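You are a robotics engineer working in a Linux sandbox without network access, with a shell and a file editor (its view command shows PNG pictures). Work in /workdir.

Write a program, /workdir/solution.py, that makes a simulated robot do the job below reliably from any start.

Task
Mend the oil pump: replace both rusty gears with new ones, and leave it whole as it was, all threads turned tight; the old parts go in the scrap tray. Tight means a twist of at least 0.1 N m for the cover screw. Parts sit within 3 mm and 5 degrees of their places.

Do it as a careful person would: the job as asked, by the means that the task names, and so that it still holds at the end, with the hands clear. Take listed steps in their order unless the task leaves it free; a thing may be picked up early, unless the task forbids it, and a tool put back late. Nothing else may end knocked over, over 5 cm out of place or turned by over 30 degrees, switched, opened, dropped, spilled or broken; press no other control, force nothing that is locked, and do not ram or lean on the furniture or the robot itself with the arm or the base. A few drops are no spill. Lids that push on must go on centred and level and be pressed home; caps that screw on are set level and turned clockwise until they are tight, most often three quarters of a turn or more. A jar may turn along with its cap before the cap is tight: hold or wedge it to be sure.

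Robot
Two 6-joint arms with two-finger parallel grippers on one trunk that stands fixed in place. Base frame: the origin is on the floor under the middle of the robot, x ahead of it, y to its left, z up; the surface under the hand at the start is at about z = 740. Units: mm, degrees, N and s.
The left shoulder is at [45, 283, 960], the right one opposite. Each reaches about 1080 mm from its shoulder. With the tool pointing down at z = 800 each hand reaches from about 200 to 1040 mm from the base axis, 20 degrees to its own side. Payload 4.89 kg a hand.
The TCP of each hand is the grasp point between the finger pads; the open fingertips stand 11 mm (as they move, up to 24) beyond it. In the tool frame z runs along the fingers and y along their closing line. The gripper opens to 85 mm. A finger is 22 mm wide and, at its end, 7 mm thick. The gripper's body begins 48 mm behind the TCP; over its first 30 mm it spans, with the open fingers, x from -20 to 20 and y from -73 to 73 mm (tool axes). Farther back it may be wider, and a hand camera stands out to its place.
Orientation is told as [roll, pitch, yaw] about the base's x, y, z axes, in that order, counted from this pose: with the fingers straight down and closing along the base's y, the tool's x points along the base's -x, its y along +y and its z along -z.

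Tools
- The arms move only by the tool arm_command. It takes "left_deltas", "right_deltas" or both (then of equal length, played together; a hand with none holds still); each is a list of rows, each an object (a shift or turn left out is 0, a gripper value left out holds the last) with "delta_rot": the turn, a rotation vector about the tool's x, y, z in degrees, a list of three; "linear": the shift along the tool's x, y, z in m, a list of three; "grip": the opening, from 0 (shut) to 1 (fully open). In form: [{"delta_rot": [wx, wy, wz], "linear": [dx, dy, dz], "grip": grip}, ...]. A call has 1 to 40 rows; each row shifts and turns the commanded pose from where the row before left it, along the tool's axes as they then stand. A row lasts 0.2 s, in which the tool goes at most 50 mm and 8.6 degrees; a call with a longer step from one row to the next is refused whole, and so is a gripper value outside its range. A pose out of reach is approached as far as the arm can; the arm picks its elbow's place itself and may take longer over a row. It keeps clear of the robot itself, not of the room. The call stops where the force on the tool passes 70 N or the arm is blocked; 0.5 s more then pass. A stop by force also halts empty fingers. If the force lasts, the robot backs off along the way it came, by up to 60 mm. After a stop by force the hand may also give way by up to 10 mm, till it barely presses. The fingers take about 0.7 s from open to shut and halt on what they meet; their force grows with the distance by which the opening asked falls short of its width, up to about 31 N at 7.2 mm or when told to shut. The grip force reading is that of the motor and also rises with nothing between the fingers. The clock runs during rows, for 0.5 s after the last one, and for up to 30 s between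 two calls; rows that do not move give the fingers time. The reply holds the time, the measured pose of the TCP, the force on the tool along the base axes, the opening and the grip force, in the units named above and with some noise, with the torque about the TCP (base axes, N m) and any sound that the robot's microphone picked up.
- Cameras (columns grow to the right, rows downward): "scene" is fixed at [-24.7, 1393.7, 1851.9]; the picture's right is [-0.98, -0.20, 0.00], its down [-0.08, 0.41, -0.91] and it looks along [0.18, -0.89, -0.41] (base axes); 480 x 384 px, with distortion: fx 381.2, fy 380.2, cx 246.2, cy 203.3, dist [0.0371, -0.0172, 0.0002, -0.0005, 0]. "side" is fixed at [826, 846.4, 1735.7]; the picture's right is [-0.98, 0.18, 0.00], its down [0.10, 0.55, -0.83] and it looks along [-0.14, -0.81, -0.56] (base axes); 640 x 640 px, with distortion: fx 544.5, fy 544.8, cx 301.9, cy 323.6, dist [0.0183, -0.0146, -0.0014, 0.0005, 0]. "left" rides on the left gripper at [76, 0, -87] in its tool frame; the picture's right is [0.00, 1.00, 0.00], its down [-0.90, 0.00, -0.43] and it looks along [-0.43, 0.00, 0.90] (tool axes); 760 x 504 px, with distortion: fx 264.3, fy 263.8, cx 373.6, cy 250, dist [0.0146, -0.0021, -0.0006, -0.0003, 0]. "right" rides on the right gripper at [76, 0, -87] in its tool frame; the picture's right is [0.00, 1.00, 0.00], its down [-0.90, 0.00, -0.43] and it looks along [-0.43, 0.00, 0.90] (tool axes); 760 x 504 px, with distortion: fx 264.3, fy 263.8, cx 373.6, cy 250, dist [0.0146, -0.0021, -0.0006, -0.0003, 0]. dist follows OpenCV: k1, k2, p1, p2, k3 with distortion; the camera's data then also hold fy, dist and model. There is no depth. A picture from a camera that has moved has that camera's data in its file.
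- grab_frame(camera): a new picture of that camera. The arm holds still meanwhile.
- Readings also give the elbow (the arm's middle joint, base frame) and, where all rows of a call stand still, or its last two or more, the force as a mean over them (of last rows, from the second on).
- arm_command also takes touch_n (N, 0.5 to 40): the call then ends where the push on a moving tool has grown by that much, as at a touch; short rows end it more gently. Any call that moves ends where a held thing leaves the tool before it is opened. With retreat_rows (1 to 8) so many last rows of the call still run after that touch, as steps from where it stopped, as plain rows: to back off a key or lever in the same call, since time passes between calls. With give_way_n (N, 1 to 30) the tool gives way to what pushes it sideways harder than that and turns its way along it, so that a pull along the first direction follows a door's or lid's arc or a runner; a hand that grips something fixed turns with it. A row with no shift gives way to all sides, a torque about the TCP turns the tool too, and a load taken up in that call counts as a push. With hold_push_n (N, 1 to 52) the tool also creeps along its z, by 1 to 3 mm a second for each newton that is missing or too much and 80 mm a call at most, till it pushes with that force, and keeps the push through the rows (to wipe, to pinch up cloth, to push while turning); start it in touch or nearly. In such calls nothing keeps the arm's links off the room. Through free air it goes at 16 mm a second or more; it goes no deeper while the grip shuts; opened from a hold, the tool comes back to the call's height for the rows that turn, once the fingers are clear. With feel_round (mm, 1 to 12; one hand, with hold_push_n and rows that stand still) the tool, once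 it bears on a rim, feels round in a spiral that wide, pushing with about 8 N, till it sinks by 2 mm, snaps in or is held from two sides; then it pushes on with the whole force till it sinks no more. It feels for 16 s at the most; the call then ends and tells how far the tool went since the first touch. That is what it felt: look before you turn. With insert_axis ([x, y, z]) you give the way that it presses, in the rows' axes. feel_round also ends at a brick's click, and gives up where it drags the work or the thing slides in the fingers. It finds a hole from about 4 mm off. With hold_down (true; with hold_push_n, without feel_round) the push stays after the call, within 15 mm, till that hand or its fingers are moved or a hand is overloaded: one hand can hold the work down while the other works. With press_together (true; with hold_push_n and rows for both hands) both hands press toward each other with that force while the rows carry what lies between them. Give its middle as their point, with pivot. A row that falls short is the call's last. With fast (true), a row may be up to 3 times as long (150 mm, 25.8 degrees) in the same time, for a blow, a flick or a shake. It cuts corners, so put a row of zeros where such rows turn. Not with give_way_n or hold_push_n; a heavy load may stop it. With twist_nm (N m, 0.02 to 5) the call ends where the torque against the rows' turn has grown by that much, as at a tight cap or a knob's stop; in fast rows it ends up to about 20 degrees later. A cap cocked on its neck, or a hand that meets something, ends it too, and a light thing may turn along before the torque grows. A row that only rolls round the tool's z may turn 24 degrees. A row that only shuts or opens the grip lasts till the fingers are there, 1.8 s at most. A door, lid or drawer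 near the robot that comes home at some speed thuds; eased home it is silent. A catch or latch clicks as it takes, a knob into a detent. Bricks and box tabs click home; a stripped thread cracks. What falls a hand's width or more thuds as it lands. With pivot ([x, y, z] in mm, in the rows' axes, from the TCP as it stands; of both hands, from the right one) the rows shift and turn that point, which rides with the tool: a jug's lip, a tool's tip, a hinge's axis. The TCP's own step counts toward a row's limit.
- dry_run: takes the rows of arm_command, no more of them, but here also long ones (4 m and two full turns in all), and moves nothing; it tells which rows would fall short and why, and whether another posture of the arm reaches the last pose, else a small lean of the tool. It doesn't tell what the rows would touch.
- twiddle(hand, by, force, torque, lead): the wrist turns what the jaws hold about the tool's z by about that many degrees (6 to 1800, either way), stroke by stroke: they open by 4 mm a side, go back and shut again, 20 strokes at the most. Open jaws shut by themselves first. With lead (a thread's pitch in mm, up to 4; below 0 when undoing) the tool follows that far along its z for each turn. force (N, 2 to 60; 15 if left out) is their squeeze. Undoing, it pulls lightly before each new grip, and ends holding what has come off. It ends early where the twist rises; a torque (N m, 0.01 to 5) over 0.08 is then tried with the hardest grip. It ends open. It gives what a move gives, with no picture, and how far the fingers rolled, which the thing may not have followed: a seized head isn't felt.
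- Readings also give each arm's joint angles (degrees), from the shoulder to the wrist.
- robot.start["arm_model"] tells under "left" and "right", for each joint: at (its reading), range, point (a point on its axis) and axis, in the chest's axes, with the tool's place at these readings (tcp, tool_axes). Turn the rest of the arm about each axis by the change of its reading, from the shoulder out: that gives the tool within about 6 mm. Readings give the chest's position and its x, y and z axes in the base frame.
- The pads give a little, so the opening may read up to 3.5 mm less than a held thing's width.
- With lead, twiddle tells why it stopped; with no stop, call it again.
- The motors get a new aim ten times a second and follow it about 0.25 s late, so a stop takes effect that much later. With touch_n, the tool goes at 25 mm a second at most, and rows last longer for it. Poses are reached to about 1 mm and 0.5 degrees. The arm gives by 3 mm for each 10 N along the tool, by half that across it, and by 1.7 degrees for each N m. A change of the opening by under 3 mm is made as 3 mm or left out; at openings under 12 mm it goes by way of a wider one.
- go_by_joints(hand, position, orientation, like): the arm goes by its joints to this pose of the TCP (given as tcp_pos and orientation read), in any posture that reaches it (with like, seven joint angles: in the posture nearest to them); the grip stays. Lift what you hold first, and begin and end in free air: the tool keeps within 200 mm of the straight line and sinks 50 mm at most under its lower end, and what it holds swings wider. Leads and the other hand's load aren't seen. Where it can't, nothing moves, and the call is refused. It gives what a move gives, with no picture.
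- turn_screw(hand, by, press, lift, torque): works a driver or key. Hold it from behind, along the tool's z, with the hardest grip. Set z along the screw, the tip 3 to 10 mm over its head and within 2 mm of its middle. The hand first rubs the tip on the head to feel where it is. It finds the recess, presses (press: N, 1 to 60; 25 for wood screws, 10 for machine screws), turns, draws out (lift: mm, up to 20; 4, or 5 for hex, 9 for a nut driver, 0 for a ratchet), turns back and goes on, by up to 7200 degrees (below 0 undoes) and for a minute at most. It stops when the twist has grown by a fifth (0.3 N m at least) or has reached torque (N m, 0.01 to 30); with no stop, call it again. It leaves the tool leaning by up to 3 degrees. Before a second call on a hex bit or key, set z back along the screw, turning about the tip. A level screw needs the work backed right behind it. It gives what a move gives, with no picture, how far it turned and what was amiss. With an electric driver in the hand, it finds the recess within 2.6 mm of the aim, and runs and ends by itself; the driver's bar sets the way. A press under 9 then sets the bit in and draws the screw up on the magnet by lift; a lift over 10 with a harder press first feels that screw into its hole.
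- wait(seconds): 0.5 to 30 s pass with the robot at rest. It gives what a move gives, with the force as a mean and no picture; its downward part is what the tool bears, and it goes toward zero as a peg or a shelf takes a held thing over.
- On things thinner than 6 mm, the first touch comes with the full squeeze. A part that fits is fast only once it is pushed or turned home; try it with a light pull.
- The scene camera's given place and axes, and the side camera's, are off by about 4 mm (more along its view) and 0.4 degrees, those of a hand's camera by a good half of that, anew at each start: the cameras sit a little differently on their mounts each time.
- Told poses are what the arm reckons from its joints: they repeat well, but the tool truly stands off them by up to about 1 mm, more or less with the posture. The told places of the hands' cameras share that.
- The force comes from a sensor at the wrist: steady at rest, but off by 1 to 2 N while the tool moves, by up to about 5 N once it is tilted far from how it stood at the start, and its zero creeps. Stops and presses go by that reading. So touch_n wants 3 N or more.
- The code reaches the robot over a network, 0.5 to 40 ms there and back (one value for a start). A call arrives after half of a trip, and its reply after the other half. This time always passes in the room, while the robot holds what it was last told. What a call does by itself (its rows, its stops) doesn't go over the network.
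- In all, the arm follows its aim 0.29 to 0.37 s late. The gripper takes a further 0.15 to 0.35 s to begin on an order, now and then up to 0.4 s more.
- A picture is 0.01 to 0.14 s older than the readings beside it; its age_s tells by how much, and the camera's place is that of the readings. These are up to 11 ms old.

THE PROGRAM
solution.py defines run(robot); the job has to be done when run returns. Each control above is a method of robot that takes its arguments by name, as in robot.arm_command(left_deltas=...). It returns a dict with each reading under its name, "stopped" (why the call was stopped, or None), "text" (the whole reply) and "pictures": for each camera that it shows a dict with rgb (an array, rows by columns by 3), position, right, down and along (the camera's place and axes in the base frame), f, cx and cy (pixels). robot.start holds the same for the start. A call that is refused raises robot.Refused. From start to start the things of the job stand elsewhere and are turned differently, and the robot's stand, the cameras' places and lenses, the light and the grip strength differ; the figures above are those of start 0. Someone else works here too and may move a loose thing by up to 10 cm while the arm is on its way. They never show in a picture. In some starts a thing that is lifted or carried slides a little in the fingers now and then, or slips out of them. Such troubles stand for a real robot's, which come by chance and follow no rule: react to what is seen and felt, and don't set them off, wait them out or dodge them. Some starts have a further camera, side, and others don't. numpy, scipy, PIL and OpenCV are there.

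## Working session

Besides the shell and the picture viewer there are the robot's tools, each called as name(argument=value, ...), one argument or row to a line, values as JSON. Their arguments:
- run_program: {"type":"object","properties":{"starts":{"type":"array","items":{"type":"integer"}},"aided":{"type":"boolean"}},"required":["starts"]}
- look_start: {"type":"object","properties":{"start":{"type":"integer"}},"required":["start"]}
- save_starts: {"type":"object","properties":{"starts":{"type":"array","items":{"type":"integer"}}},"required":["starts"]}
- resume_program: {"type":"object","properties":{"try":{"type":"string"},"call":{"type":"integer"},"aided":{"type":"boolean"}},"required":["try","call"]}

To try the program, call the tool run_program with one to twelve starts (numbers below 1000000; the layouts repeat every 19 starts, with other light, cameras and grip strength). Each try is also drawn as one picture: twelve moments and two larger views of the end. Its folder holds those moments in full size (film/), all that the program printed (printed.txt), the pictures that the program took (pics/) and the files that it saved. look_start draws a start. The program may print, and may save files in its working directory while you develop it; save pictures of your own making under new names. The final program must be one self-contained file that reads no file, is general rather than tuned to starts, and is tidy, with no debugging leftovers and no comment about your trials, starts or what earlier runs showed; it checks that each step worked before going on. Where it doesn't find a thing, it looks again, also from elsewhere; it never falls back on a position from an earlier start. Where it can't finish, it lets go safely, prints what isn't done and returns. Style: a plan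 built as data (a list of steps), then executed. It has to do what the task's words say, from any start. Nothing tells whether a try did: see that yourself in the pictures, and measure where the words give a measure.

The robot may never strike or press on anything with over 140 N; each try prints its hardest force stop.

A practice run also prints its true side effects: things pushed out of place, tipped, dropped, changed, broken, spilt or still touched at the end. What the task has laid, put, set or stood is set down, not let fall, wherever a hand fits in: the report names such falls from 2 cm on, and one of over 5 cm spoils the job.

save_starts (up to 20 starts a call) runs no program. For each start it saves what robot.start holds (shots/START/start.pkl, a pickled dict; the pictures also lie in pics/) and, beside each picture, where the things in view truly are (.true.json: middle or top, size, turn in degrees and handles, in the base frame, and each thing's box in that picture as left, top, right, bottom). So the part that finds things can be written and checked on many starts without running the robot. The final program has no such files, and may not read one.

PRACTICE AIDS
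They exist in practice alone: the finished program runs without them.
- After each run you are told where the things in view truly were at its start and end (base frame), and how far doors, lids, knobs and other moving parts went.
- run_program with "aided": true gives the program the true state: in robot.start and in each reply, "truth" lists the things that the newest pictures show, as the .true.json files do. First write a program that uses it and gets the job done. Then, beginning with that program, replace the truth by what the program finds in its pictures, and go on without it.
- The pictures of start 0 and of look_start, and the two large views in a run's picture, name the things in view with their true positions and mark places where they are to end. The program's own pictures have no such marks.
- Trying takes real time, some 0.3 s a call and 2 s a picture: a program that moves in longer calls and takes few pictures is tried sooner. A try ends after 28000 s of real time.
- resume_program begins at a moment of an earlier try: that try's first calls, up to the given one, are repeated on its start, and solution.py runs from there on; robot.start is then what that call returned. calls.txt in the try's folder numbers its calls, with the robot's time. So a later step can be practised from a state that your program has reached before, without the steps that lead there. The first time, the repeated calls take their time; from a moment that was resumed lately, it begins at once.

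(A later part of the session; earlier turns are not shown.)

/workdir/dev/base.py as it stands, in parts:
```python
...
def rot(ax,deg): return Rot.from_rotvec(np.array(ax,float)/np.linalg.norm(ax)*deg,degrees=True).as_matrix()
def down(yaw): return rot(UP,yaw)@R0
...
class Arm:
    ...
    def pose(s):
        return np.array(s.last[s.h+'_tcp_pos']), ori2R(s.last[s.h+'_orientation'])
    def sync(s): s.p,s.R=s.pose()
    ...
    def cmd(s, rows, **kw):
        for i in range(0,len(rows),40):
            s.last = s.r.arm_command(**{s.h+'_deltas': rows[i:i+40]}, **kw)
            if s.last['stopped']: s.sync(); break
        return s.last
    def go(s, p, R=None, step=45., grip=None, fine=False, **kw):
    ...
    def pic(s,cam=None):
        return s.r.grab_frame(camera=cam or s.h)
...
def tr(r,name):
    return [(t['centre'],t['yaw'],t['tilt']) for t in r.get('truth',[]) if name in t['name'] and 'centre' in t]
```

resume_program(
  try="006_start0",
  call=35,
  aided=true,
)

```text
start 0: the program ran to its end; ended at 86 s after 38 calls; force stops 0; side effects: pump driver is still touched; picture: runs/009_start0/film.png
truly, at the start (base frame, mm): new gear middle [673.0, 69.0, 768.0], turned 162.0 degrees; new gear middle [1073.0, 183.0, 768.0], turned 25.0 degrees; pump cover middle [796.0, 33.0, 810.0], turned -135.0 degrees; cover screw middle [808.0, 77.0, 800.0], turned -135.0 degrees; cover screw middle [841.0, 45.0, 800.0], turned -135.0 degrees; cover screw middle [768.0, 4.0, 800.0], turned -135.0 degrees; scrap tray top [618.0, -88.0, 744.0], turned -163.0 degrees; scrap tray middle [618.0, -88.0, 755.0], turned -163.0 degrees; screw block middle [739.0, 163.0, 747.0], turned -142.0 degrees; leaflet middle [943.0, -101.0, 873.0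], turned -137.0 degrees
truly, at the end (base frame, mm): new gear middle [673.0, 69.0, 768.0], turned 162.0 degrees; new gear middle [1073.0, 183.0, 768.0], turned 25.0 degrees; pump cover middle [796.0, 33.0, 810.0], turned -135.0 degrees; cover screw middle [808.0, 77.0, 800.0], turned 161.0 degrees; cover screw middle [841.0, 45.0, 800.0], turned -135.0 degrees; cover screw middle [768.0, 4.0, 800.0], turned -135.0 degrees; scrap tray top [618.0, -88.0, 744.0], turned -163.0 degrees; stubby screwdriver middle [809.0, 81.0, 855.0], turned 51.0 degrees; screw block middle [739.0, 163.0, 747.0], turned -142.0 degrees; gear block middle [950.0, 130.0, 755.0], turned -144.0 degrees; leaflet middle [943.0, -101.0, 873.0], turned -137.0 degrees; scrap tray middle [618.0, -88.0, 755.0], turned -163.0 degrees; precombustion cup middle [1011.0, 404.0, 749.0], turned -75.0 degrees
] stopped in row 10 (left hand): the force on the to
above t 55.4 tip [ 3.59 -0.44  2.6 ] yaw [-0.3, 0.2, -45.3] F [-0.7, -0.4, -0.3] Tz 0.01 [([808.0, 77.0, 800.0], -135.0, 0)] 
pressed t 57.8 tip [ 3.78 -0.53  0.4 ] yaw [-0.3, 0.1, -45.3] F [-0.6, 0.4, 0.6] Tz -0.01 [([808.0, 77.0, 800.0], -135.0, 0)] stopped in row 9 (left hand): the force on the too
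pressed t 62.1 tip [ 0.2  -0.25 -1.9 ] yaw [0.1, -0.1, -44.8] F [0.3, -0.1, 1.4] Tz 0.01 [([808.0, 77.0, 800.0], -135.0, 0)] stopped in row 10 (left hand): the force on the to
more t 63.5 tip [ 0.2  -0.35 -1.9 ] yaw [0.1, -0.1, -44.8] F [-0.6, 0.1, 4.6] Tz 0.01 [([808.0, 77.0, 800.0], -135.0, 0)] 
turn t 64.9 tip [ 0.48 -0.1  -1.91] yaw [0.0, -0.3, 0.1] F [-1.4, 0.9, 4.4] Tz -0.02 [([808.0, 77.0, 800.0], -90.0, 0)] 
turn t 66.4 tip [ 0.55  0.38 -2.4 ] yaw [0.2, -0.2, 45.1] F [-1.7, 2.3, 3.5] Tz -0.02 [([808.0, 77.0, 800.0], -41.0, 0)] 
turn t 67.9 tip [ 0.    0.25 -2.4 ] yaw [0.0, -0.2, 90.1] F [-1.9, 0.8, 2.5] Tz -0.01 [([808.0, 77.0, 800.0], 4.0, 0)] 
turn t 69.4 tip [-0.21  0.06 -2.2 ] yaw [0.1, 0.0, 135.1] F [-2.5, 0.9, 2.3] Tz -0.01 [([808.0, 77.0, 800.0], 49.0, 0)] 
turn t 71.3 tip [-0.07  0.05 -2.5 ] yaw [-0.2, 0.0, 44.9] F [-1.5, 0.4, 2.9] Tz -0.01 [([808.0, 77.0, 800.0], -34.0, 0)] 
turn t 72.8 tip [ 0.11 -0.15 -2.61] yaw [-0.2, -0.4, -0.3] F [-1.1, 0.5, 3.0] Tz 0.02 [([808.0, 77.0, 800.0], -79.0, 0)] 
turn t 74.2 tip [ 0.23  0.04 -2.7 ] yaw [0.1, 0.0, -45.3] F [-2.0, 0.6, 2.7] Tz 0.02 [([808.0, 77.0, 800.0], -123.0, 0)] 
turn t 75.7 tip [ 0.19 -0.07 -2.7 ] yaw [0.0, 0.0, -55.1] F [-1.0, 1.0, 3.0] Tz 0.0 [([808.0, 77.0, 800.0], -133.0, 0)] 
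turn t 77.2 tip [ 0.33 -0.15 -2.7 ] yaw [0.0, 0.0, -64.9] F [-1.6, 0.7, 2.4] Tz 0.07 [([808.0, 77.0, 800.0], -141.0, 0)] 
turn t 78.7 tip [ 0.28 -0.15 -2.7 ] yaw [0.1, 0.0, -74.8] F [-0.5, 0.4, 2.6] Tz 0.14 [([808.0, 77.0, 800.0], -151.0, 0)] 
turn t 80.1 tip [ 0.25 -0.07 -2.8 ] yaw [0.0, 0.0, -84.4] F [-1.4, -0.2, 2.8] Tz 0.2 [([808.0, 77.0, 800.0], -160.0, 0)] 
turn t 81.6 tip [ 0.21 -0.11 -2.8 ] yaw [0.0, 0.0, -94.4] F [-1.4, 0.5, 2.7] Tz 0.33 [([808.0, 77.0, 800.0], -170.0, 0)] 
turn t 83.1 tip [-0.15 -0.22 -2.6 ] yaw [0.1, 0.0, -104.2] F [-0.7, 0.5, 2.7] Tz 0.48 [([808.0, 77.0, 800.0], -180.0, 0)] 
turn t 84.6 tip [-0.09 -0.15 -2.6 ] yaw [0.1, 0.0, -114.1] F [-1.2, 1.4, 3.7] Tz 0.55 [([808.0, 77.0, 800.0], 170.0, 0)] 
turn t 86.0 tip [ 0.2  -0.23 -2.9 ] yaw [0.0, 0.0, -123.7] F [-0.7, 0.4, 3.5] Tz 0.73 [([808.0, 77.0, 800.0], 161.0, 0)] 
104.86933946609497
```

```bash
cd /workdir; d=$(ls -d runs/* | tail -1); echo $d; cut -c1-200 $d/printed.txt
```

```text
runs/009_start0
above t 31.7 tip [0.48 0.68 2.72] yaw [0.5, 0.2, -44.7] F [-0.6, 0.3, 0.4] Tz 0.0 [([808.0, 77.0, 800.0], -135.0, 0)] 
pressed t 34.4 tip [ 0.27 -0.07 -1.39] yaw [0.3, -0.1, -44.7] F [0.0, 0.1, 0.7] Tz 0.01 [([808.0, 77.0, 800.0], -135.0, 0)] stopped in row 11 (left hand): the force on the to
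above t 36.6 tip [0.35 0.26 2.81] yaw [0.4, 0.0, -25.0] F [-1.2, 0.5, 0.1] Tz -0.01 [([808.0, 77.0, 800.0], -135.0, 0)] 
pressed t 39.3 tip [ 0.21 -0.41 -1.79] yaw [0.3, -0.1, -25.0] F [0.9, 0.4, -0.1] Tz 0.01 [([808.0, 77.0, 800.0], -135.0, 0)] stopped in row 11 (left hand): the force on the to
above t 41.4 tip [-0.65 -0.53  3.8 ] yaw [-0.1, 0.2, 0.1] F [-1.2, 0.2, 0.6] Tz 0.01 [([808.0, 77.0, 800.0], -135.0, 0)] 
pressed t 44.3 tip [ 0.45  0.03 -2.  ] yaw [0.1, -0.2, 0.0] F [-0.5, -0.1, 1.1] Tz 0.02 [([808.0, 77.0, 800.0], -135.0, 0)] stopped in row 12 (left hand): the force on the to
above t 47.1 tip [1.32 0.26 2.8 ] yaw [0.0, -0.1, -44.9] F [-0.8, 0.0, -0.7] Tz -0.01 [([808.0, 77.0, 800.0], -135.0, 0)] 
pressed t 49.5 tip [ 0.58 -0.14 -1.3 ] yaw [-0.3, 0.2, -44.8] F [-1.6, -0.8, 0.0] Tz 0.0 [([808.0, 77.0, 800.0], -135.0, 0)] stopped in row 9 (left hand): the force on the too
above t 51.3 tip [2.6  0.15 3.5 ] yaw [0.1, -0.1, -44.8] F [-0.3, 0.0, -0.3] Tz 0.0 [([808.0, 77.0, 800.0], -135.0, 0)] 
pressed t 53.7 tip [3.   0.35 0.3 ] yaw [0.1, -0.1, -44.8] F [-0.7, 0.1, 0.7] Tz 0.01 [([808.0, 77.0, 800.0], -135.0, 0)] stopped in row 10 (left hand): the force on the to
above t 55.4 tip [ 3.59 -0.44  2.6 ] yaw [-0.3, 0.2, -45.3] F [-0.7, -0.4, -0.3] Tz 0.01 [([808.0, 77.0, 800.0], -135.0, 0)] 
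pressed t 57.8 tip [ 3.78 -0.53  0.4 ] yaw [-0.3, 0.1, -45.3] F [-0.6, 0.4, 0.6] Tz -0.01 [([808.0, 77.0, 800.0], -135.0, 0)] stopped in row 9 (left hand): the force on the too
pressed t 62.1 tip [ 0.2  -0.25 -1.9 ] yaw [0.1, -0.1, -44.8] F [0.3, -0.1, 1.4] Tz 0.01 [([808.0, 77.0, 800.0], -135.0, 0)] stopped in row 10 (left hand): the force on the to
more t 63.5 tip [ 0.2  -0.35 -1.9 ] yaw [0.1, -0.1, -44.8] F [-0.6, 0.1, 4.6] Tz 0.01 [([808.0, 77.0, 800.0], -135.0, 0)] 
turn t 64.9 tip [ 0.48 -0.1  -1.91] yaw [0.0, -0.3, 0.1] F [-1.4, 0.9, 4.4] Tz -0.02 [([808.0, 77.0, 800.0], -90.0, 0)] 
turn t 66.4 tip [ 0.55  0.38 -2.4 ] yaw [0.2, -0.2, 45.1] F [-1.7, 2.3, 3.5] Tz -0.02 [([808.0, 77.0, 800.0], -41.0, 0)] 
turn t 67.9 tip [ 0.    0.25 -2.4 ] yaw [0.0, -0.2, 90.1] F [-1.9, 0.8, 2.5] Tz -0.01 [([808.0, 77.0, 800.0], 4.0, 0)] 
turn t 69.4 tip [-0.21  0.06 -2.2 ] yaw [0.1, 0.0, 135.1] F [-2.5, 0.9, 2.3] Tz -0.01 [([808.0, 77.0, 800.0], 49.0, 0)] 
turn t 71.3 tip [-0.07  0.05 -2.5 ] yaw [-0.2, 0.0, 44.9] F [-1.5, 0.4, 2.9] Tz -0.01 [([808.0, 77.0, 800.0], -34.0, 0)] 
turn t 72.8 tip [ 0.11 -0.15 -2.61] yaw [-0.2, -0.4, -0.3] F [-1.1, 0.5, 3.0] Tz 0.02 [([808.0, 77.0, 800.0], -79.0, 0)] 
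turn t 74.2 tip [ 0.23  0.04 -2.7 ] yaw [0.1, 0.0, -45.3] F [-2.0, 0.6, 2.7] Tz 0.02 [([808.0, 77.0, 800.0], -123.0, 0)] 
turn t 75.7 tip [ 0.19 -0.07 -2.7 ] yaw [0.0, 0.0, -55.1] F [-1.0, 1.0, 3.0] Tz 0.0 [([808.0, 77.0, 800.0], -133.0, 0)] 
turn t 77.2 tip [ 0.33 -0.15 -2.7 ] yaw [0.0, 0.0, -64.9] F [-1.6, 0.7, 2.4] Tz 0.07 [([808.0, 77.0, 800.0], -141.0, 0)] 
turn t 78.7 tip [ 0.28 -0.15 -2.7 ] yaw [0.1, 0.0, -74.8] F [-0.5, 0.4, 2.6] Tz 0.14 [([808.0, 77.0, 800.0], -151.0, 0)] 
turn t 80.1 tip [ 0.25 -0.07 -2.8 ] yaw [0.0, 0.0, -84.4] F [-1.4, -0.2, 2.8] Tz 0.2 [([808.0, 77.0, 800.0], -160.0, 0)] 
turn t 81.6 tip [ 0.21 -0.11 -2.8 ] yaw [0.0, 0.0, -94.4] F [-1.4, 0.5, 2.7] Tz 0.33 [([808.0, 77.0, 800.0], -170.0, 0)] 
turn t 83.1 tip [-0.15 -0.22 -2.6 ] yaw [0.1, 0.0, -104.2] F [-0.7, 0.5, 2.7] Tz 0.48 [([808.0, 77.0, 800.0], -180.0, 0)] 
turn t 84.6 tip [-0.09 -0.15 -2.6 ] yaw [0.1, 0.0, -114.1] F [-1.2, 1.4, 3.7] Tz 0.55 [([808.0, 77.0, 800.0], 170.0, 0)] 
turn t 86.0 tip [ 0.2  -0.23 -2.9 ] yaw [0.0, 0.0, -123.7] F [-0.7, 0.4, 3.5] Tz 0.73 [([808.0, 77.0, 800.0], 161.0, 0)] 
104.86933946609497
```

```bash
cd /workdir; cat > dev/e9.py <<'EOF'
TIP=np.array([1.5,1.4,72.3])
def st(L,tag,A):
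    p,R=L.pose(); l=L.last
    s=[t for t in tr(l,'cover screw') if np.hypot(t[0][0]-A[0],t[0][1]-A[1])<5]
    print(tag,'t',l['t'],'tip',p+R@TIP-A,'yaw',l['left_orientation'],'F',l['left_ft_force'],'Tz',l['left_ft_torque'][2],s,(l['stopped'] or '')[:50])
def roll(L,deg,dz=0,n=None):
    n=n or int(np.ceil(abs(deg)/23.9)); rows=[]
    for i in range(n):
        R1=L.R@rot([0,0,1],deg/n); p1=L.p+L.R@TIP-R1@TIP+L.R[:,2]*dz/n
        rows.append(dict(delta_rot=[0,0,deg/n],linear=(L.R.T@(p1-L.p)/1000).tolist())); L.p,L.R=p1,R1
    return rows
def run(robot):
    L=Arm(robot,'left'); t0=time.time()
    A=np.array([807.5,76.9,810.])
    R=down(-135); L.go(A+[0,0,4]-R@TIP,R,fine=True)
    z=-2.5
    for k in range(14):
        rows=[]
        if k:
            rows+=L.rows(L.p+[0,0,7.5],L.R)+[{}]
            if k==3:
                L.cmd(rows); rows=[]
                try: L.cmd(roll(L,270,n=5)+[{}],fast=True); st(L,'fast',A)
                except robot.Refused as e: print(e); L.sync(); rows+=roll(L,270)
            else: rows+=roll(L,270)
            rows+=[{}]
        rows+=L.rows(A+[0,0,z-1.8]-L.R@TIP,L.R,step=4)
        rows+=roll(L,-270,-0.75)+[{}]*2
        L.cmd(rows); st(L,'stroke %d'%k,A)
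        p,R=L.pose(); z=(p+R@TIP-A)[2]
    L.go(L.p+[0,0,20]); L.pic()
    print(time.time()-t0)
EOF
cat dev/base.py dev/e9.py > solution.py
```

```text
(no output)
```

resume_program(
  try="006_start0",
  call=35,
  aided=true,
)

```text
start 0: the program ran to its end; ended at 130 s after 20 calls; force stops 0; side effects: pump driver is still touched; picture: runs/010_start0/film.png
truly, at the start (base frame, mm): new gear middle [673.0, 69.0, 768.0], turned 162.0 degrees; new gear middle [1073.0, 183.0, 768.0], turned 25.0 degrees; pump cover middle [796.0, 33.0, 810.0], turned -135.0 degrees; cover screw middle [808.0, 77.0, 800.0], turned -135.0 degrees; cover screw middle [841.0, 45.0, 800.0], turned -135.0 degrees; cover screw middle [768.0, 4.0, 800.0], turned -135.0 degrees; scrap tray top [618.0, -88.0, 744.0], turned -163.0 degrees; scrap tray middle [618.0, -88.0, 755.0], turned -163.0 degrees; screw block middle [739.0, 163.0, 747.0], turned -142.0 degrees; leaflet middle [943.0, -101.0, 873.0], turned -137.0 degrees
truly, at the end (base frame, mm): new gear middle [673.0, 69.0, 768.0], turned 162.0 degrees; new gear middle [1073.0, 183.0, 768.0], turned 25.0 degrees; pump cover middle [796.0, 33.0, 810.0], turned -135.0 degrees; cover screw middle [808.0, 77.0, 804.0], turned 133.0 degrees; cover screw middle [841.0, 45.0, 800.0], turned -135.0 degrees; cover screw middle [768.0, 4.0, 800.0], turned -135.0 degrees; scrap tray top [618.0, -88.0, 744.0], turned -163.0 degrees; stubby screwdriver middle [812.0, 76.0, 900.0], turned -52.0 degrees; screw block middle [739.0, 163.0, 747.0], turned -142.0 degrees; scrap tray middle [618.0, -88.0, 755.0], turned -163.0 degrees; gear block middle [950.0, 130.0, 755.0], turned -144.0 degrees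; leaflet middle [943.0, -101.0, 873.0], turned -137.0 degrees; precombustion cup middle [1011.0, 404.0, 749.0], turned -75.0 degrees
l go [805.4  76.8 886.3] | t 34.8 [806.1, 76.9, 887.0] [0.2, 0.3, -135.0] F [-0.7, 0.9, 1.1] T [-0.15, -0.08, 0.0] w 35.3 30.8 
stroke 0 t 38.9 tip [-0.12 -0.08 -2.21] yaw [-0.1, -0.2, 135.0] F [-2.8, 0.2, 2.0] Tz 0.01 [([808.0, 77.0, 800.0], 49.0, 0)] 
stroke 1 t 45.8 tip [-0.39 -0.08 -1.81] yaw [0.0, -0.3, 135.1] F [-2.2, 0.7, 1.0] Tz -0.01 [([808.0, 77.0, 801.0], -131.0, 0)] 
stroke 2 t 52.7 tip [-0.6   0.11 -1.11] yaw [-0.1, -0.3, 135.2] F [-3.3, 0.8, -0.2] Tz -0.02 [([808.0, 77.0, 801.0], 49.0, 0)] 
row 1 steps farther than a row can; nothing moved
stroke 3 t 60.4 tip [-0.61 -0.2  -1.01] yaw [-0.2, -0.3, 135.2] F [-0.6, 0.6, -0.7] Tz 0.0 [([808.0, 77.0, 802.0], -131.0, 0)] 
stroke 4 t 67.5 tip [-0.14 -0.38 -0.01] yaw [-0.2, -0.1, 135.0] F [-1.4, -0.5, 0.6] Tz -0.01 [([808.0, 77.0, 803.0], 138.0, 0)] 
stroke 5 t 74.4 tip [-0.22 -0.36  0.7 ] yaw [0.0, -0.1, 134.9] F [-1.6, 0.0, 0.7] Tz 0.0 [([808.0, 77.0, 803.0], 48.0, 0)] 
stroke 6 t 81.3 tip [-0.21 -0.57  1.7 ] yaw [0.0, -0.2, 135.0] F [-3.0, -0.3, 0.3] Tz 0.0 [([808.0, 77.0, 804.0], 133.0, 0)] 
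stroke 7 t 88.1 tip [ 0.35 -0.07  3.2 ] yaw [-0.2, 0.0, 135.1] F [-0.5, -0.7, -0.1] Tz 0.01 [([808.0, 77.0, 804.0], 133.0, 0)] 
stroke 8 t 95.0 tip [ 1.24 -0.4   5.49] yaw [-0.4, -0.1, 135.1] F [-0.5, 0.9, 0.7] Tz -0.01 [([808.0, 77.0, 804.0], 133.0, 0)] 
stroke 9 t 101.9 tip [0.74 0.12 8.19] yaw [-0.3, 0.0, 135.1] F [-0.2, 1.1, 0.8] Tz -0.01 [([808.0, 77.0, 804.0], 133.0, 0)] 
stroke 10 t 108.8 tip [ 0.76  0.62 11.19] yaw [-0.2, -0.1, 135.1] F [0.0, -0.4, 0.2] Tz 0.0 [([808.0, 77.0, 804.0], 133.0, 0)] 
stroke 11 t 115.7 tip [ 1.03  0.21 14.49] yaw [-0.4, 0.0, 135.0] F [-1.3, 0.1, 0.1] Tz 0.02 [([808.0, 77.0, 804.0], 133.0, 0)] 
stroke 12 t 122.5 tip [ 1.6   0.3  17.99] yaw [-0.6, 0.1, 135.2] F [-0.4, 0.3, -0.2] Tz 0.01 [([808.0, 77.0, 804.0], 133.0, 0)] 
stroke 13 t 129.4 tip [ 1.34  0.46 22.  ] yaw [-0.1, 0.2, 135.0] F [-0.3, 0.3, -0.1] Tz 0.01 [([808.0, 77.0, 804.0], 133.0, 0)] 
l go [807.2  78.5 919.3] | t 130.3 [808.8, 79.4, 924.5] [-0.1, 0.2, 135.0] F [-0.6, 0.0, -0.1] T [-0.03, -0.11, -0.01] w 33.5 30.9 
157.46420693397522
```

```bash
cd /workdir; d=$(ls -d runs/* | tail -1); echo $d; cut -c1-200 $d/printed.txt | head -12
```

```text
runs/010_start0
l go [805.4  76.8 886.3] | t 34.8 [806.1, 76.9, 887.0] [0.2, 0.3, -135.0] F [-0.7, 0.9, 1.1] T [-0.15, -0.08, 0.0] w 35.3 30.8 
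stroke 0 t 38.9 tip [-0.12 -0.08 -2.21] yaw [-0.1, -0.2, 135.0] F [-2.8, 0.2, 2.0] Tz 0.01 [([808.0, 77.0, 800.0], 49.0, 0)] 
stroke 1 t 45.8 tip [-0.39 -0.08 -1.81] yaw [0.0, -0.3, 135.1] F [-2.2, 0.7, 1.0] Tz -0.01 [([808.0, 77.0, 801.0], -131.0, 0)] 
stroke 2 t 52.7 tip [-0.6   0.11 -1.11] yaw [-0.1, -0.3, 135.2] F [-3.3, 0.8, -0.2] Tz -0.02 [([808.0, 77.0, 801.0], 49.0, 0)] 
row 1 steps farther than a row can; nothing moved
stroke 3 t 60.4 tip [-0.61 -0.2  -1.01] yaw [-0.2, -0.3, 135.2] F [-0.6, 0.6, -0.7] Tz 0.0 [([808.0, 77.0, 802.0], -131.0, 0)] 
stroke 4 t 67.5 tip [-0.14 -0.38 -0.01] yaw [-0.2, -0.1, 135.0] F [-1.4, -0.5, 0.6] Tz -0.01 [([808.0, 77.0, 803.0], 138.0, 0)] 
stroke 5 t 74.4 tip [-0.22 -0.36  0.7 ] yaw [0.0, -0.1, 134.9] F [-1.6, 0.0, 0.7] Tz 0.0 [([808.0, 77.0, 803.0], 48.0, 0)] 
stroke 6 t 81.3 tip [-0.21 -0.57  1.7 ] yaw [0.0, -0.2, 135.0] F [-3.0, -0.3, 0.3] Tz 0.0 [([808.0, 77.0, 804.0], 133.0, 0)] 
stroke 7 t 88.1 tip [ 0.35 -0.07  3.2 ] yaw [-0.2, 0.0, 135.1] F [-0.5, -0.7, -0.1] Tz 0.01 [([808.0, 77.0, 804.0], 133.0, 0)] 
stroke 8 t 95.0 tip [ 1.24 -0.4   5.49] yaw [-0.4, -0.1, 135.1] F [-0.5, 0.9, 0.7] Tz -0.01 [([808.0, 77.0, 804.0], 133.0, 0)] 
stroke 9 t 101.9 tip [0.74 0.12 8.19] yaw [-0.3, 0.0, 135.1] F [-0.2, 1.1, 0.8] Tz -0.01 [([808.0, 77.0, 804.0], 133.0, 0)] 
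```

```bash
cd /workdir && ls && ls dev runs && cat dev/base.py && cat dev/vis.py
```

```text
dev
pics
runs
shots
solution.py
start0
dev:
base.py
e1.py
e2.py
e3.py
e4.py
e5.py
e6.py
e7.py
e8.py
e9.py
mont.py
vis.py

runs:
002_start0
003_start0
004_start0
005_start0
006_start0
007_start0
008_start0
009_start0
010_start0
import numpy as np, cv2, json, pickle, time
from scipy.spatial.transform import Rotation as Rot
np.set_printoptions(precision=2,suppress=True,linewidth=200)
R0 = np.diag([-1., 1., -1.])
UP=np.array([0,0,1.])
def ori2R(o): return Rot.from_euler('xyz', o, degrees=True).as_matrix() @ R0
def R2ori(R): return Rot.from_matrix(R @ R0.T).as_euler('xyz', degrees=True)
def rot(ax,deg): return Rot.from_rotvec(np.array(ax,float)/np.linalg.norm(ax)*deg,degrees=True).as_matrix()
def down(yaw): return rot(UP,yaw)@R0
def hd(a): return np.array([np.cos(np.radians(a)),np.sin(np.radians(a)),0])
def frame(z,x): return np.column_stack([x,np.cross(z,x),z])
class Arm:
    def __init__(s, robot, hand):
        s.r, s.h = robot, hand
        s.last = robot.start; s.sync()
    def pose(s):
        return np.array(s.last[s.h+'_tcp_pos']), ori2R(s.last[s.h+'_orientation'])
    def sync(s): s.p,s.R=s.pose()
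    def rows(s, p1, Rb, step=45., rstep=8.4, grip=None):
        p0,Ra=s.p,s.R; p1=np.array(p1,float)
        rv = Rot.from_matrix(Ra.T @ Rb).as_rotvec(degrees=True)
        n = max(1, int(np.ceil(max(np.linalg.norm(p1-p0)/step, np.linalg.norm(rv)/rstep))))
        out=[]
        for i in range(n):
            Ri = Ra @ Rot.from_rotvec(rv*i/n, degrees=True).as_matrix()
            row = dict(linear=(Ri.T @ (p1-p0)/n/1000).tolist(), delta_rot=(rv/n).tolist())
            if grip is not None: row['grip']=grip/85
            out.append(row)
        s.p,s.R=p1,Rb
        return out
    def cmd(s, rows, **kw):
        for i in range(0,len(rows),40):
            s.last = s.r.arm_command(**{s.h+'_deltas': rows[i:i+40]}, **kw)
            if s.last['stopped']: s.sync(); break
        return s.last
    def go(s, p, R=None, step=45., grip=None, fine=False, **kw):
        R=s.R if R is None else R
        s.cmd(s.rows(p,R,step=step,grip=grip), **kw)
        if fine and not s.last['stopped']:
            q,Q=s.pose()
            if np.linalg.norm(q-s.p)>0.6 or Rot.from_matrix(Q.T@s.R).magnitude()>0.007:
                s.sync(); s.cmd(s.rows(p,R))
        s.show('go %s'%np.round(p,1))
        return s.last
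    def show(s,tag=''):
        l=s.last;h=s.h
        print(h[0],tag,'| t',l['t'],l[h+'_tcp_pos'],l[h+'_orientation'],'F',l[h+'_ft_force'],'T',l[h+'_ft_torque'],'w',l[h+'_width'],l[h+'_finger_force'],(l['stopped'] or '')[:70])
    def grip(s,w):
        s.cmd([dict(grip=w/85.)]); s.show('grip %s'%w); return s.last
    def pic(s,cam=None):
        return s.r.grab_frame(camera=cam or s.h)
    def do(s,name,**kw):
        s.last=getattr(s.r,name)(hand=s.h,**kw); s.sync(); s.show(name)
        print('   ',[l for l in s.last['text'].split('\n') if not l.startswith(('left','right','chest','t:'))])
def tr(r,name):
    return [(t['centre'],t['yaw'],t['tilt']) for t in r.get('truth',[]) if name in t['name'] and 'centre' in t]
import numpy as np, cv2, json
def load(f):
    d=json.load(open(f[:-4]+'.json'))
    d={k:(np.array(v) if isinstance(v,list) else v) for k,v in d.items()}
    d['rgb']=cv2.imread(f)[:,:,::-1].copy(); return d
def project(c,P):
    P=np.asarray(P,float)-c['position']
    z=P@c['along']; x=P@c['right']/z; y=P@c['down']/z
    k1,k2,p1,p2,k3=c['dist']; r=x*x+y*y; g=1+r*(k1+r*(k2+r*k3))
    xd=x*g+2*p1*x*y+p2*(r+2*x*x); yd=y*g+p1*(r+2*y*y)+2*p2*x*y
    return np.stack([c['f']*xd+c['cx'],c['fy']*yd+c['cy']],-1)
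def ortho(c,o,yaw,z,w,h,res):
    a=np.radians(yaw); ex=np.array([np.cos(a),np.sin(a),0]); ey=np.array([np.sin(a),-np.cos(a),0])
    U,V=np.meshgrid(np.arange(-w/2,w/2,res),np.arange(-h/2,h/2,res))
    P=np.array([o[0],o[1],z])+U[...,None]*ex+V[...,None]*ey
    m=project(c,P).astype(np.float32)
    return cv2.remap(c['rgb'],m[...,0],m[...,1],cv2.INTER_CUBIC)
def grid(im,w,h,res,step=10):
    im=(255*(im/255.)**0.7).astype(np.uint8).copy()
    for u in range(-int(w/2//step)*step,int(w/2)+1,step):
        for v in range(-int(h/2//step)*step,int(h/2)+1,step):
            cv2.drawMarker(im,(int(round((u+w/2)/res)),int(round((v+h/2)/res))),(0,255,0) if u and v else (255,0,0),cv2.MARKER_CROSS,5)
    return im
def save(f,im): cv2.imwrite(f,np.ascontiguousarray(im[:,:,::-1]))
```

```bash
cd /workdir && cat dev/e5.py && echo ------- && cat dev/e9.py && echo ----- && cat runs/010_start0/printed.txt | tail -50
```

```text
def run(robot):
    L=Arm(robot,'left'); Rr=Arm(robot,'right'); t0=time.time()
    pump=np.array([796,33,0.]); ex,ey=hd(-135),hd(-45)
    c=np.array([869,266,756.5]); u=hd(-140)
    g=c-26*u+[0,0,9]
    L.go(g+[0,0,70],down(40),grip=55,fine=True); L.pic()
    L.go(g,step=30); L.grip(0); L.pic()
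    L.go(g+[0,0,150]); 
    Tt=rot([0,1,0],20); a,b,d=Tt@ey,Tt@-ex,Tt@-UP
    S=pump+130*ex-110*ey+[0,0,980]     # point of the handle's axis
    L.go(S-9*a,frame(a,d),fine=True); print(L.last['left_joint angles'],tr(L.pic(),'driver'))
    G=S+(26+23)*d-13*b
    Rr.go(G-70*b,frame(b,d),grip=25,fine=True); print(Rr.last['right_joint angles']); Rr.pic(); Rr.pic('side')
    Rr.go(G,step=30,fine=True); Rr.pic(); Rr.grip(0); Rr.pic(); L.pic()
    L.grip(50); print(tr(Rr.pic('side'),'driver'))
    L.go(S+2*d,frame(d,-a),fine=True); print(tr(L.pic(),'driver'))
    L.grip(0); L.pic(); Rr.pic(); Rr.grip(25); Rr.pic(); L.pic()
    Rr.go(G-80*b); Rr.pic(); Rr.pic('side')
    print(time.time()-t0)
    L.go([808,77,950],down(-45))
    L.go([808,77,810+71.5+7],fine=True); print(tr(L.pic(),'driver'))
    L.do('turn_screw',by=-1000,press=10); print(tr(L.pic(),'screw'))
    print(time.time()-t0)
-------
TIP=np.array([1.5,1.4,72.3])
def st(L,tag,A):
    p,R=L.pose(); l=L.last
    s=[t for t in tr(l,'cover screw') if np.hypot(t[0][0]-A[0],t[0][1]-A[1])<5]
    print(tag,'t',l['t'],'tip',p+R@TIP-A,'yaw',l['left_orientation'],'F',l['left_ft_force'],'Tz',l['left_ft_torque'][2],s,(l['stopped'] or '')[:50])
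def roll(L,deg,dz=0,n=None):
    n=n or int(np.ceil(abs(deg)/23.9)); rows=[]
    for i in range(n):
        R1=L.R@rot([0,0,1],deg/n); p1=L.p+L.R@TIP-R1@TIP+L.R[:,2]*dz/n
        rows.append(dict(delta_rot=[0,0,deg/n],linear=(L.R.T@(p1-L.p)/1000).tolist())); L.p,L.R=p1,R1
    return rows
def run(robot):
    L=Arm(robot,'left'); t0=time.time()
    A=np.array([807.5,76.9,810.])
    R=down(-135); L.go(A+[0,0,4]-R@TIP,R,fine=True)
    z=-2.5
    for k in range(14):
        rows=[]
        if k:
            rows+=L.rows(L.p+[0,0,7.5],L.R)+[{}]
            if k==3:
                L.cmd(rows); rows=[]
                try: L.cmd(roll(L,270,n=5)+[{}],fast=True); st(L,'fast',A)
                except robot.Refused as e: print(e); L.sync(); rows+=roll(L,270)
            else: rows+=roll(L,270)
            rows+=[{}]
        rows+=L.rows(A+[0,0,z-1.8]-L.R@TIP,L.R,step=4)
        rows+=roll(L,-270,-0.75)+[{}]*2
        L.cmd(rows); st(L,'stroke %d'%k,A)
        p,R=L.pose(); z=(p+R@TIP-A)[2]
    L.go(L.p+[0,0,20]); L.pic()
    print(time.time()-t0)
-----
l go [805.4  76.8 886.3] | t 34.8 [806.1, 76.9, 887.0] [0.2, 0.3, -135.0] F [-0.7, 0.9, 1.1] T [-0.15, -0.08, 0.0] w 35.3 30.8 
stroke 0 t 38.9 tip [-0.12 -0.08 -2.21] yaw [-0.1, -0.2, 135.0] F [-2.8, 0.2, 2.0] Tz 0.01 [([808.0, 77.0, 800.0], 49.0, 0)] 
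stroke 1 t 45.8 tip [-0.39 -0.08 -1.81] yaw [0.0, -0.3, 135.1] F [-2.2, 0.7, 1.0] Tz -0.01 [([808.0, 77.0, 801.0], -131.0, 0)] 
stroke 2 t 52.7 tip [-0.6   0.11 -1.11] yaw [-0.1, -0.3, 135.2] F [-3.3, 0.8, -0.2] Tz -0.02 [([808.0, 77.0, 801.0], 49.0, 0)] 
row 1 steps farther than a row can; nothing moved
stroke 3 t 60.4 tip [-0.61 -0.2  -1.01] yaw [-0.2, -0.3, 135.2] F [-0.6, 0.6, -0.7] Tz 0.0 [([808.0, 77.0, 802.0], -131.0, 0)] 
stroke 4 t 67.5 tip [-0.14 -0.38 -0.01] yaw [-0.2, -0.1, 135.0] F [-1.4, -0.5, 0.6] Tz -0.01 [([808.0, 77.0, 803.0], 138.0, 0)] 
stroke 5 t 74.4 tip [-0.22 -0.36  0.7 ] yaw [0.0, -0.1, 134.9] F [-1.6, 0.0, 0.7] Tz 0.0 [([808.0, 77.0, 803.0], 48.0, 0)] 
stroke 6 t 81.3 tip [-0.21 -0.57  1.7 ] yaw [0.0, -0.2, 135.0] F [-3.0, -0.3, 0.3] Tz 0.0 [([808.0, 77.0, 804.0], 133.0, 0)] 
stroke 7 t 88.1 tip [ 0.35 -0.07  3.2 ] yaw [-0.2, 0.0, 135.1] F [-0.5, -0.7, -0.1] Tz 0.01 [([808.0, 77.0, 804.0], 133.0, 0)] 
stroke 8 t 95.0 tip [ 1.24 -0.4   5.49] yaw [-0.4, -0.1, 135.1] F [-0.5, 0.9, 0.7] Tz -0.01 [([808.0, 77.0, 804.0], 133.0, 0)] 
stroke 9 t 101.9 tip [0.74 0.12 8.19] yaw [-0.3, 0.0, 135.1] F [-0.2, 1.1, 0.8] Tz -0.01 [([808.0, 77.0, 804.0], 133.0, 0)] 
stroke 10 t 108.8 tip [ 0.76  0.62 11.19] yaw [-0.2, -0.1, 135.1] F [0.0, -0.4, 0.2] Tz 0.0 [([808.0, 77.0, 804.0], 133.0, 0)] 
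stroke 11 t 115.7 tip [ 1.03  0.21 14.49] yaw [-0.4, 0.0, 135.0] F [-1.3, 0.1, 0.1] Tz 0.02 [([808.0, 77.0, 804.0], 133.0, 0)] 
stroke 12 t 122.5 tip [ 1.6   0.3  17.99] yaw [-0.6, 0.1, 135.2] F [-0.4, 0.3, -0.2] Tz 0.01 [([808.0, 77.0, 804.0], 133.0, 0)] 
stroke 13 t 129.4 tip [ 1.34  0.46 22.  ] yaw [-0.1, 0.2, 135.0] F [-0.3, 0.3, -0.1] Tz 0.01 [([808.0, 77.0, 804.0], 133.0, 0)] 
l go [807.2  78.5 919.3] | t 130.3 [808.8, 79.4, 924.5] [-0.1, 0.2, 135.0] F [-0.6, 0.0, -0.1] T [-0.03, -0.11, -0.01] w 33.5 30.9 
157.46420693397522
```

View /workdir/start0/pics/000_side.png

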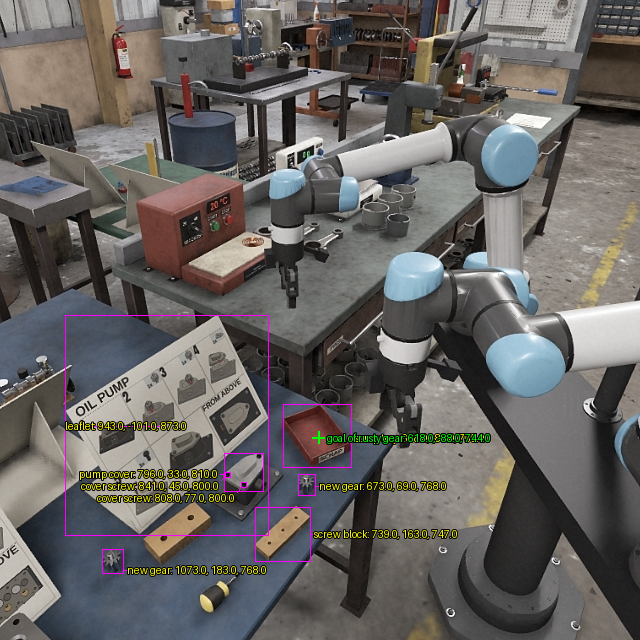

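```bash
cd /workdir && ls shots/0 shots/0/pics runs/002_start0/pics runs/010_start0 runs/010_start0/pics | head -120; cat dev/mont.py; python3 dev/mont.py /tmp/m.png 2 1 shots/0/pics/000_left.png shots/0/pics/000_right.png shots/17/pics/000_left.png shots/17/pics/000_right.png
```

```text
runs/002_start0/pics:
000_left.json
000_left.png
000_right.json
000_right.png
000_scene.json
000_scene.png
000_side.json
000_side.png
002_left.json
002_left.png
004_left.json
004_left.png
007_left.json
007_left.png
009_left.json
009_left.png
011_left.json
011_left.png
013_left.json
013_left.png
016_left.json
016_left.png
018_left.json
018_left.png
020_left.json
020_left.png
023_left.json
023_left.png

runs/010_start0:
calls.txt
film
film.png
pics
printed.txt
solution.py

runs/010_start0/pics:
076_left.json
076_left.png

shots/0:
pics
start.pkl

shots/0/pics:
000_left.json
000_left.png
000_left.true.json
000_right.json
000_right.png
000_right.true.json
000_scene.json
000_scene.png
000_scene.true.json
000_side.json
000_side.png
000_side.true.json
import sys,cv2,numpy as np
# usage: mont.py out cols scale [crop=x0,y0,x1,y1] [rot] files...
a=sys.argv[1:]; out=a[0]; cols=int(a[1]); sc=float(a[2]); a=a[3:]
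crop=None; rot=False
if a[0].startswith('crop='): crop=list(map(int,a[0][5:].split(','))); a=a[1:]
if a[0]=='rot': rot=True; a=a[1:]
ims=[]
for f in a:
    im=cv2.imread(f)
    if crop: im=im[crop[1]:crop[3],crop[0]:crop[2]]
    if rot: im=im[::-1,::-1]
    im=cv2.resize(im,None,fx=sc,fy=sc,interpolation=cv2.INTER_CUBIC if sc>=1 else cv2.INTER_AREA)
    cv2.putText(im,'/'.join(f.split('/')[-3::2])[-28:],(3,12),0,0.4,(0,255,255),1)
    ims.append(im)
h=max(i.shape[0] for i in ims); w=max(i.shape[1] for i in ims)
ims=[np.pad(i,((0,h-i.shape[0]),(0,w-i.shape[1]),(0,0))) for i in ims]
while len(ims)%cols: ims.append(np.zeros_like(ims[0]))
cv2.imwrite(out,np.vstack([np.hstack(ims[i:i+cols]) for i in range(0,len(ims),cols)]))
```

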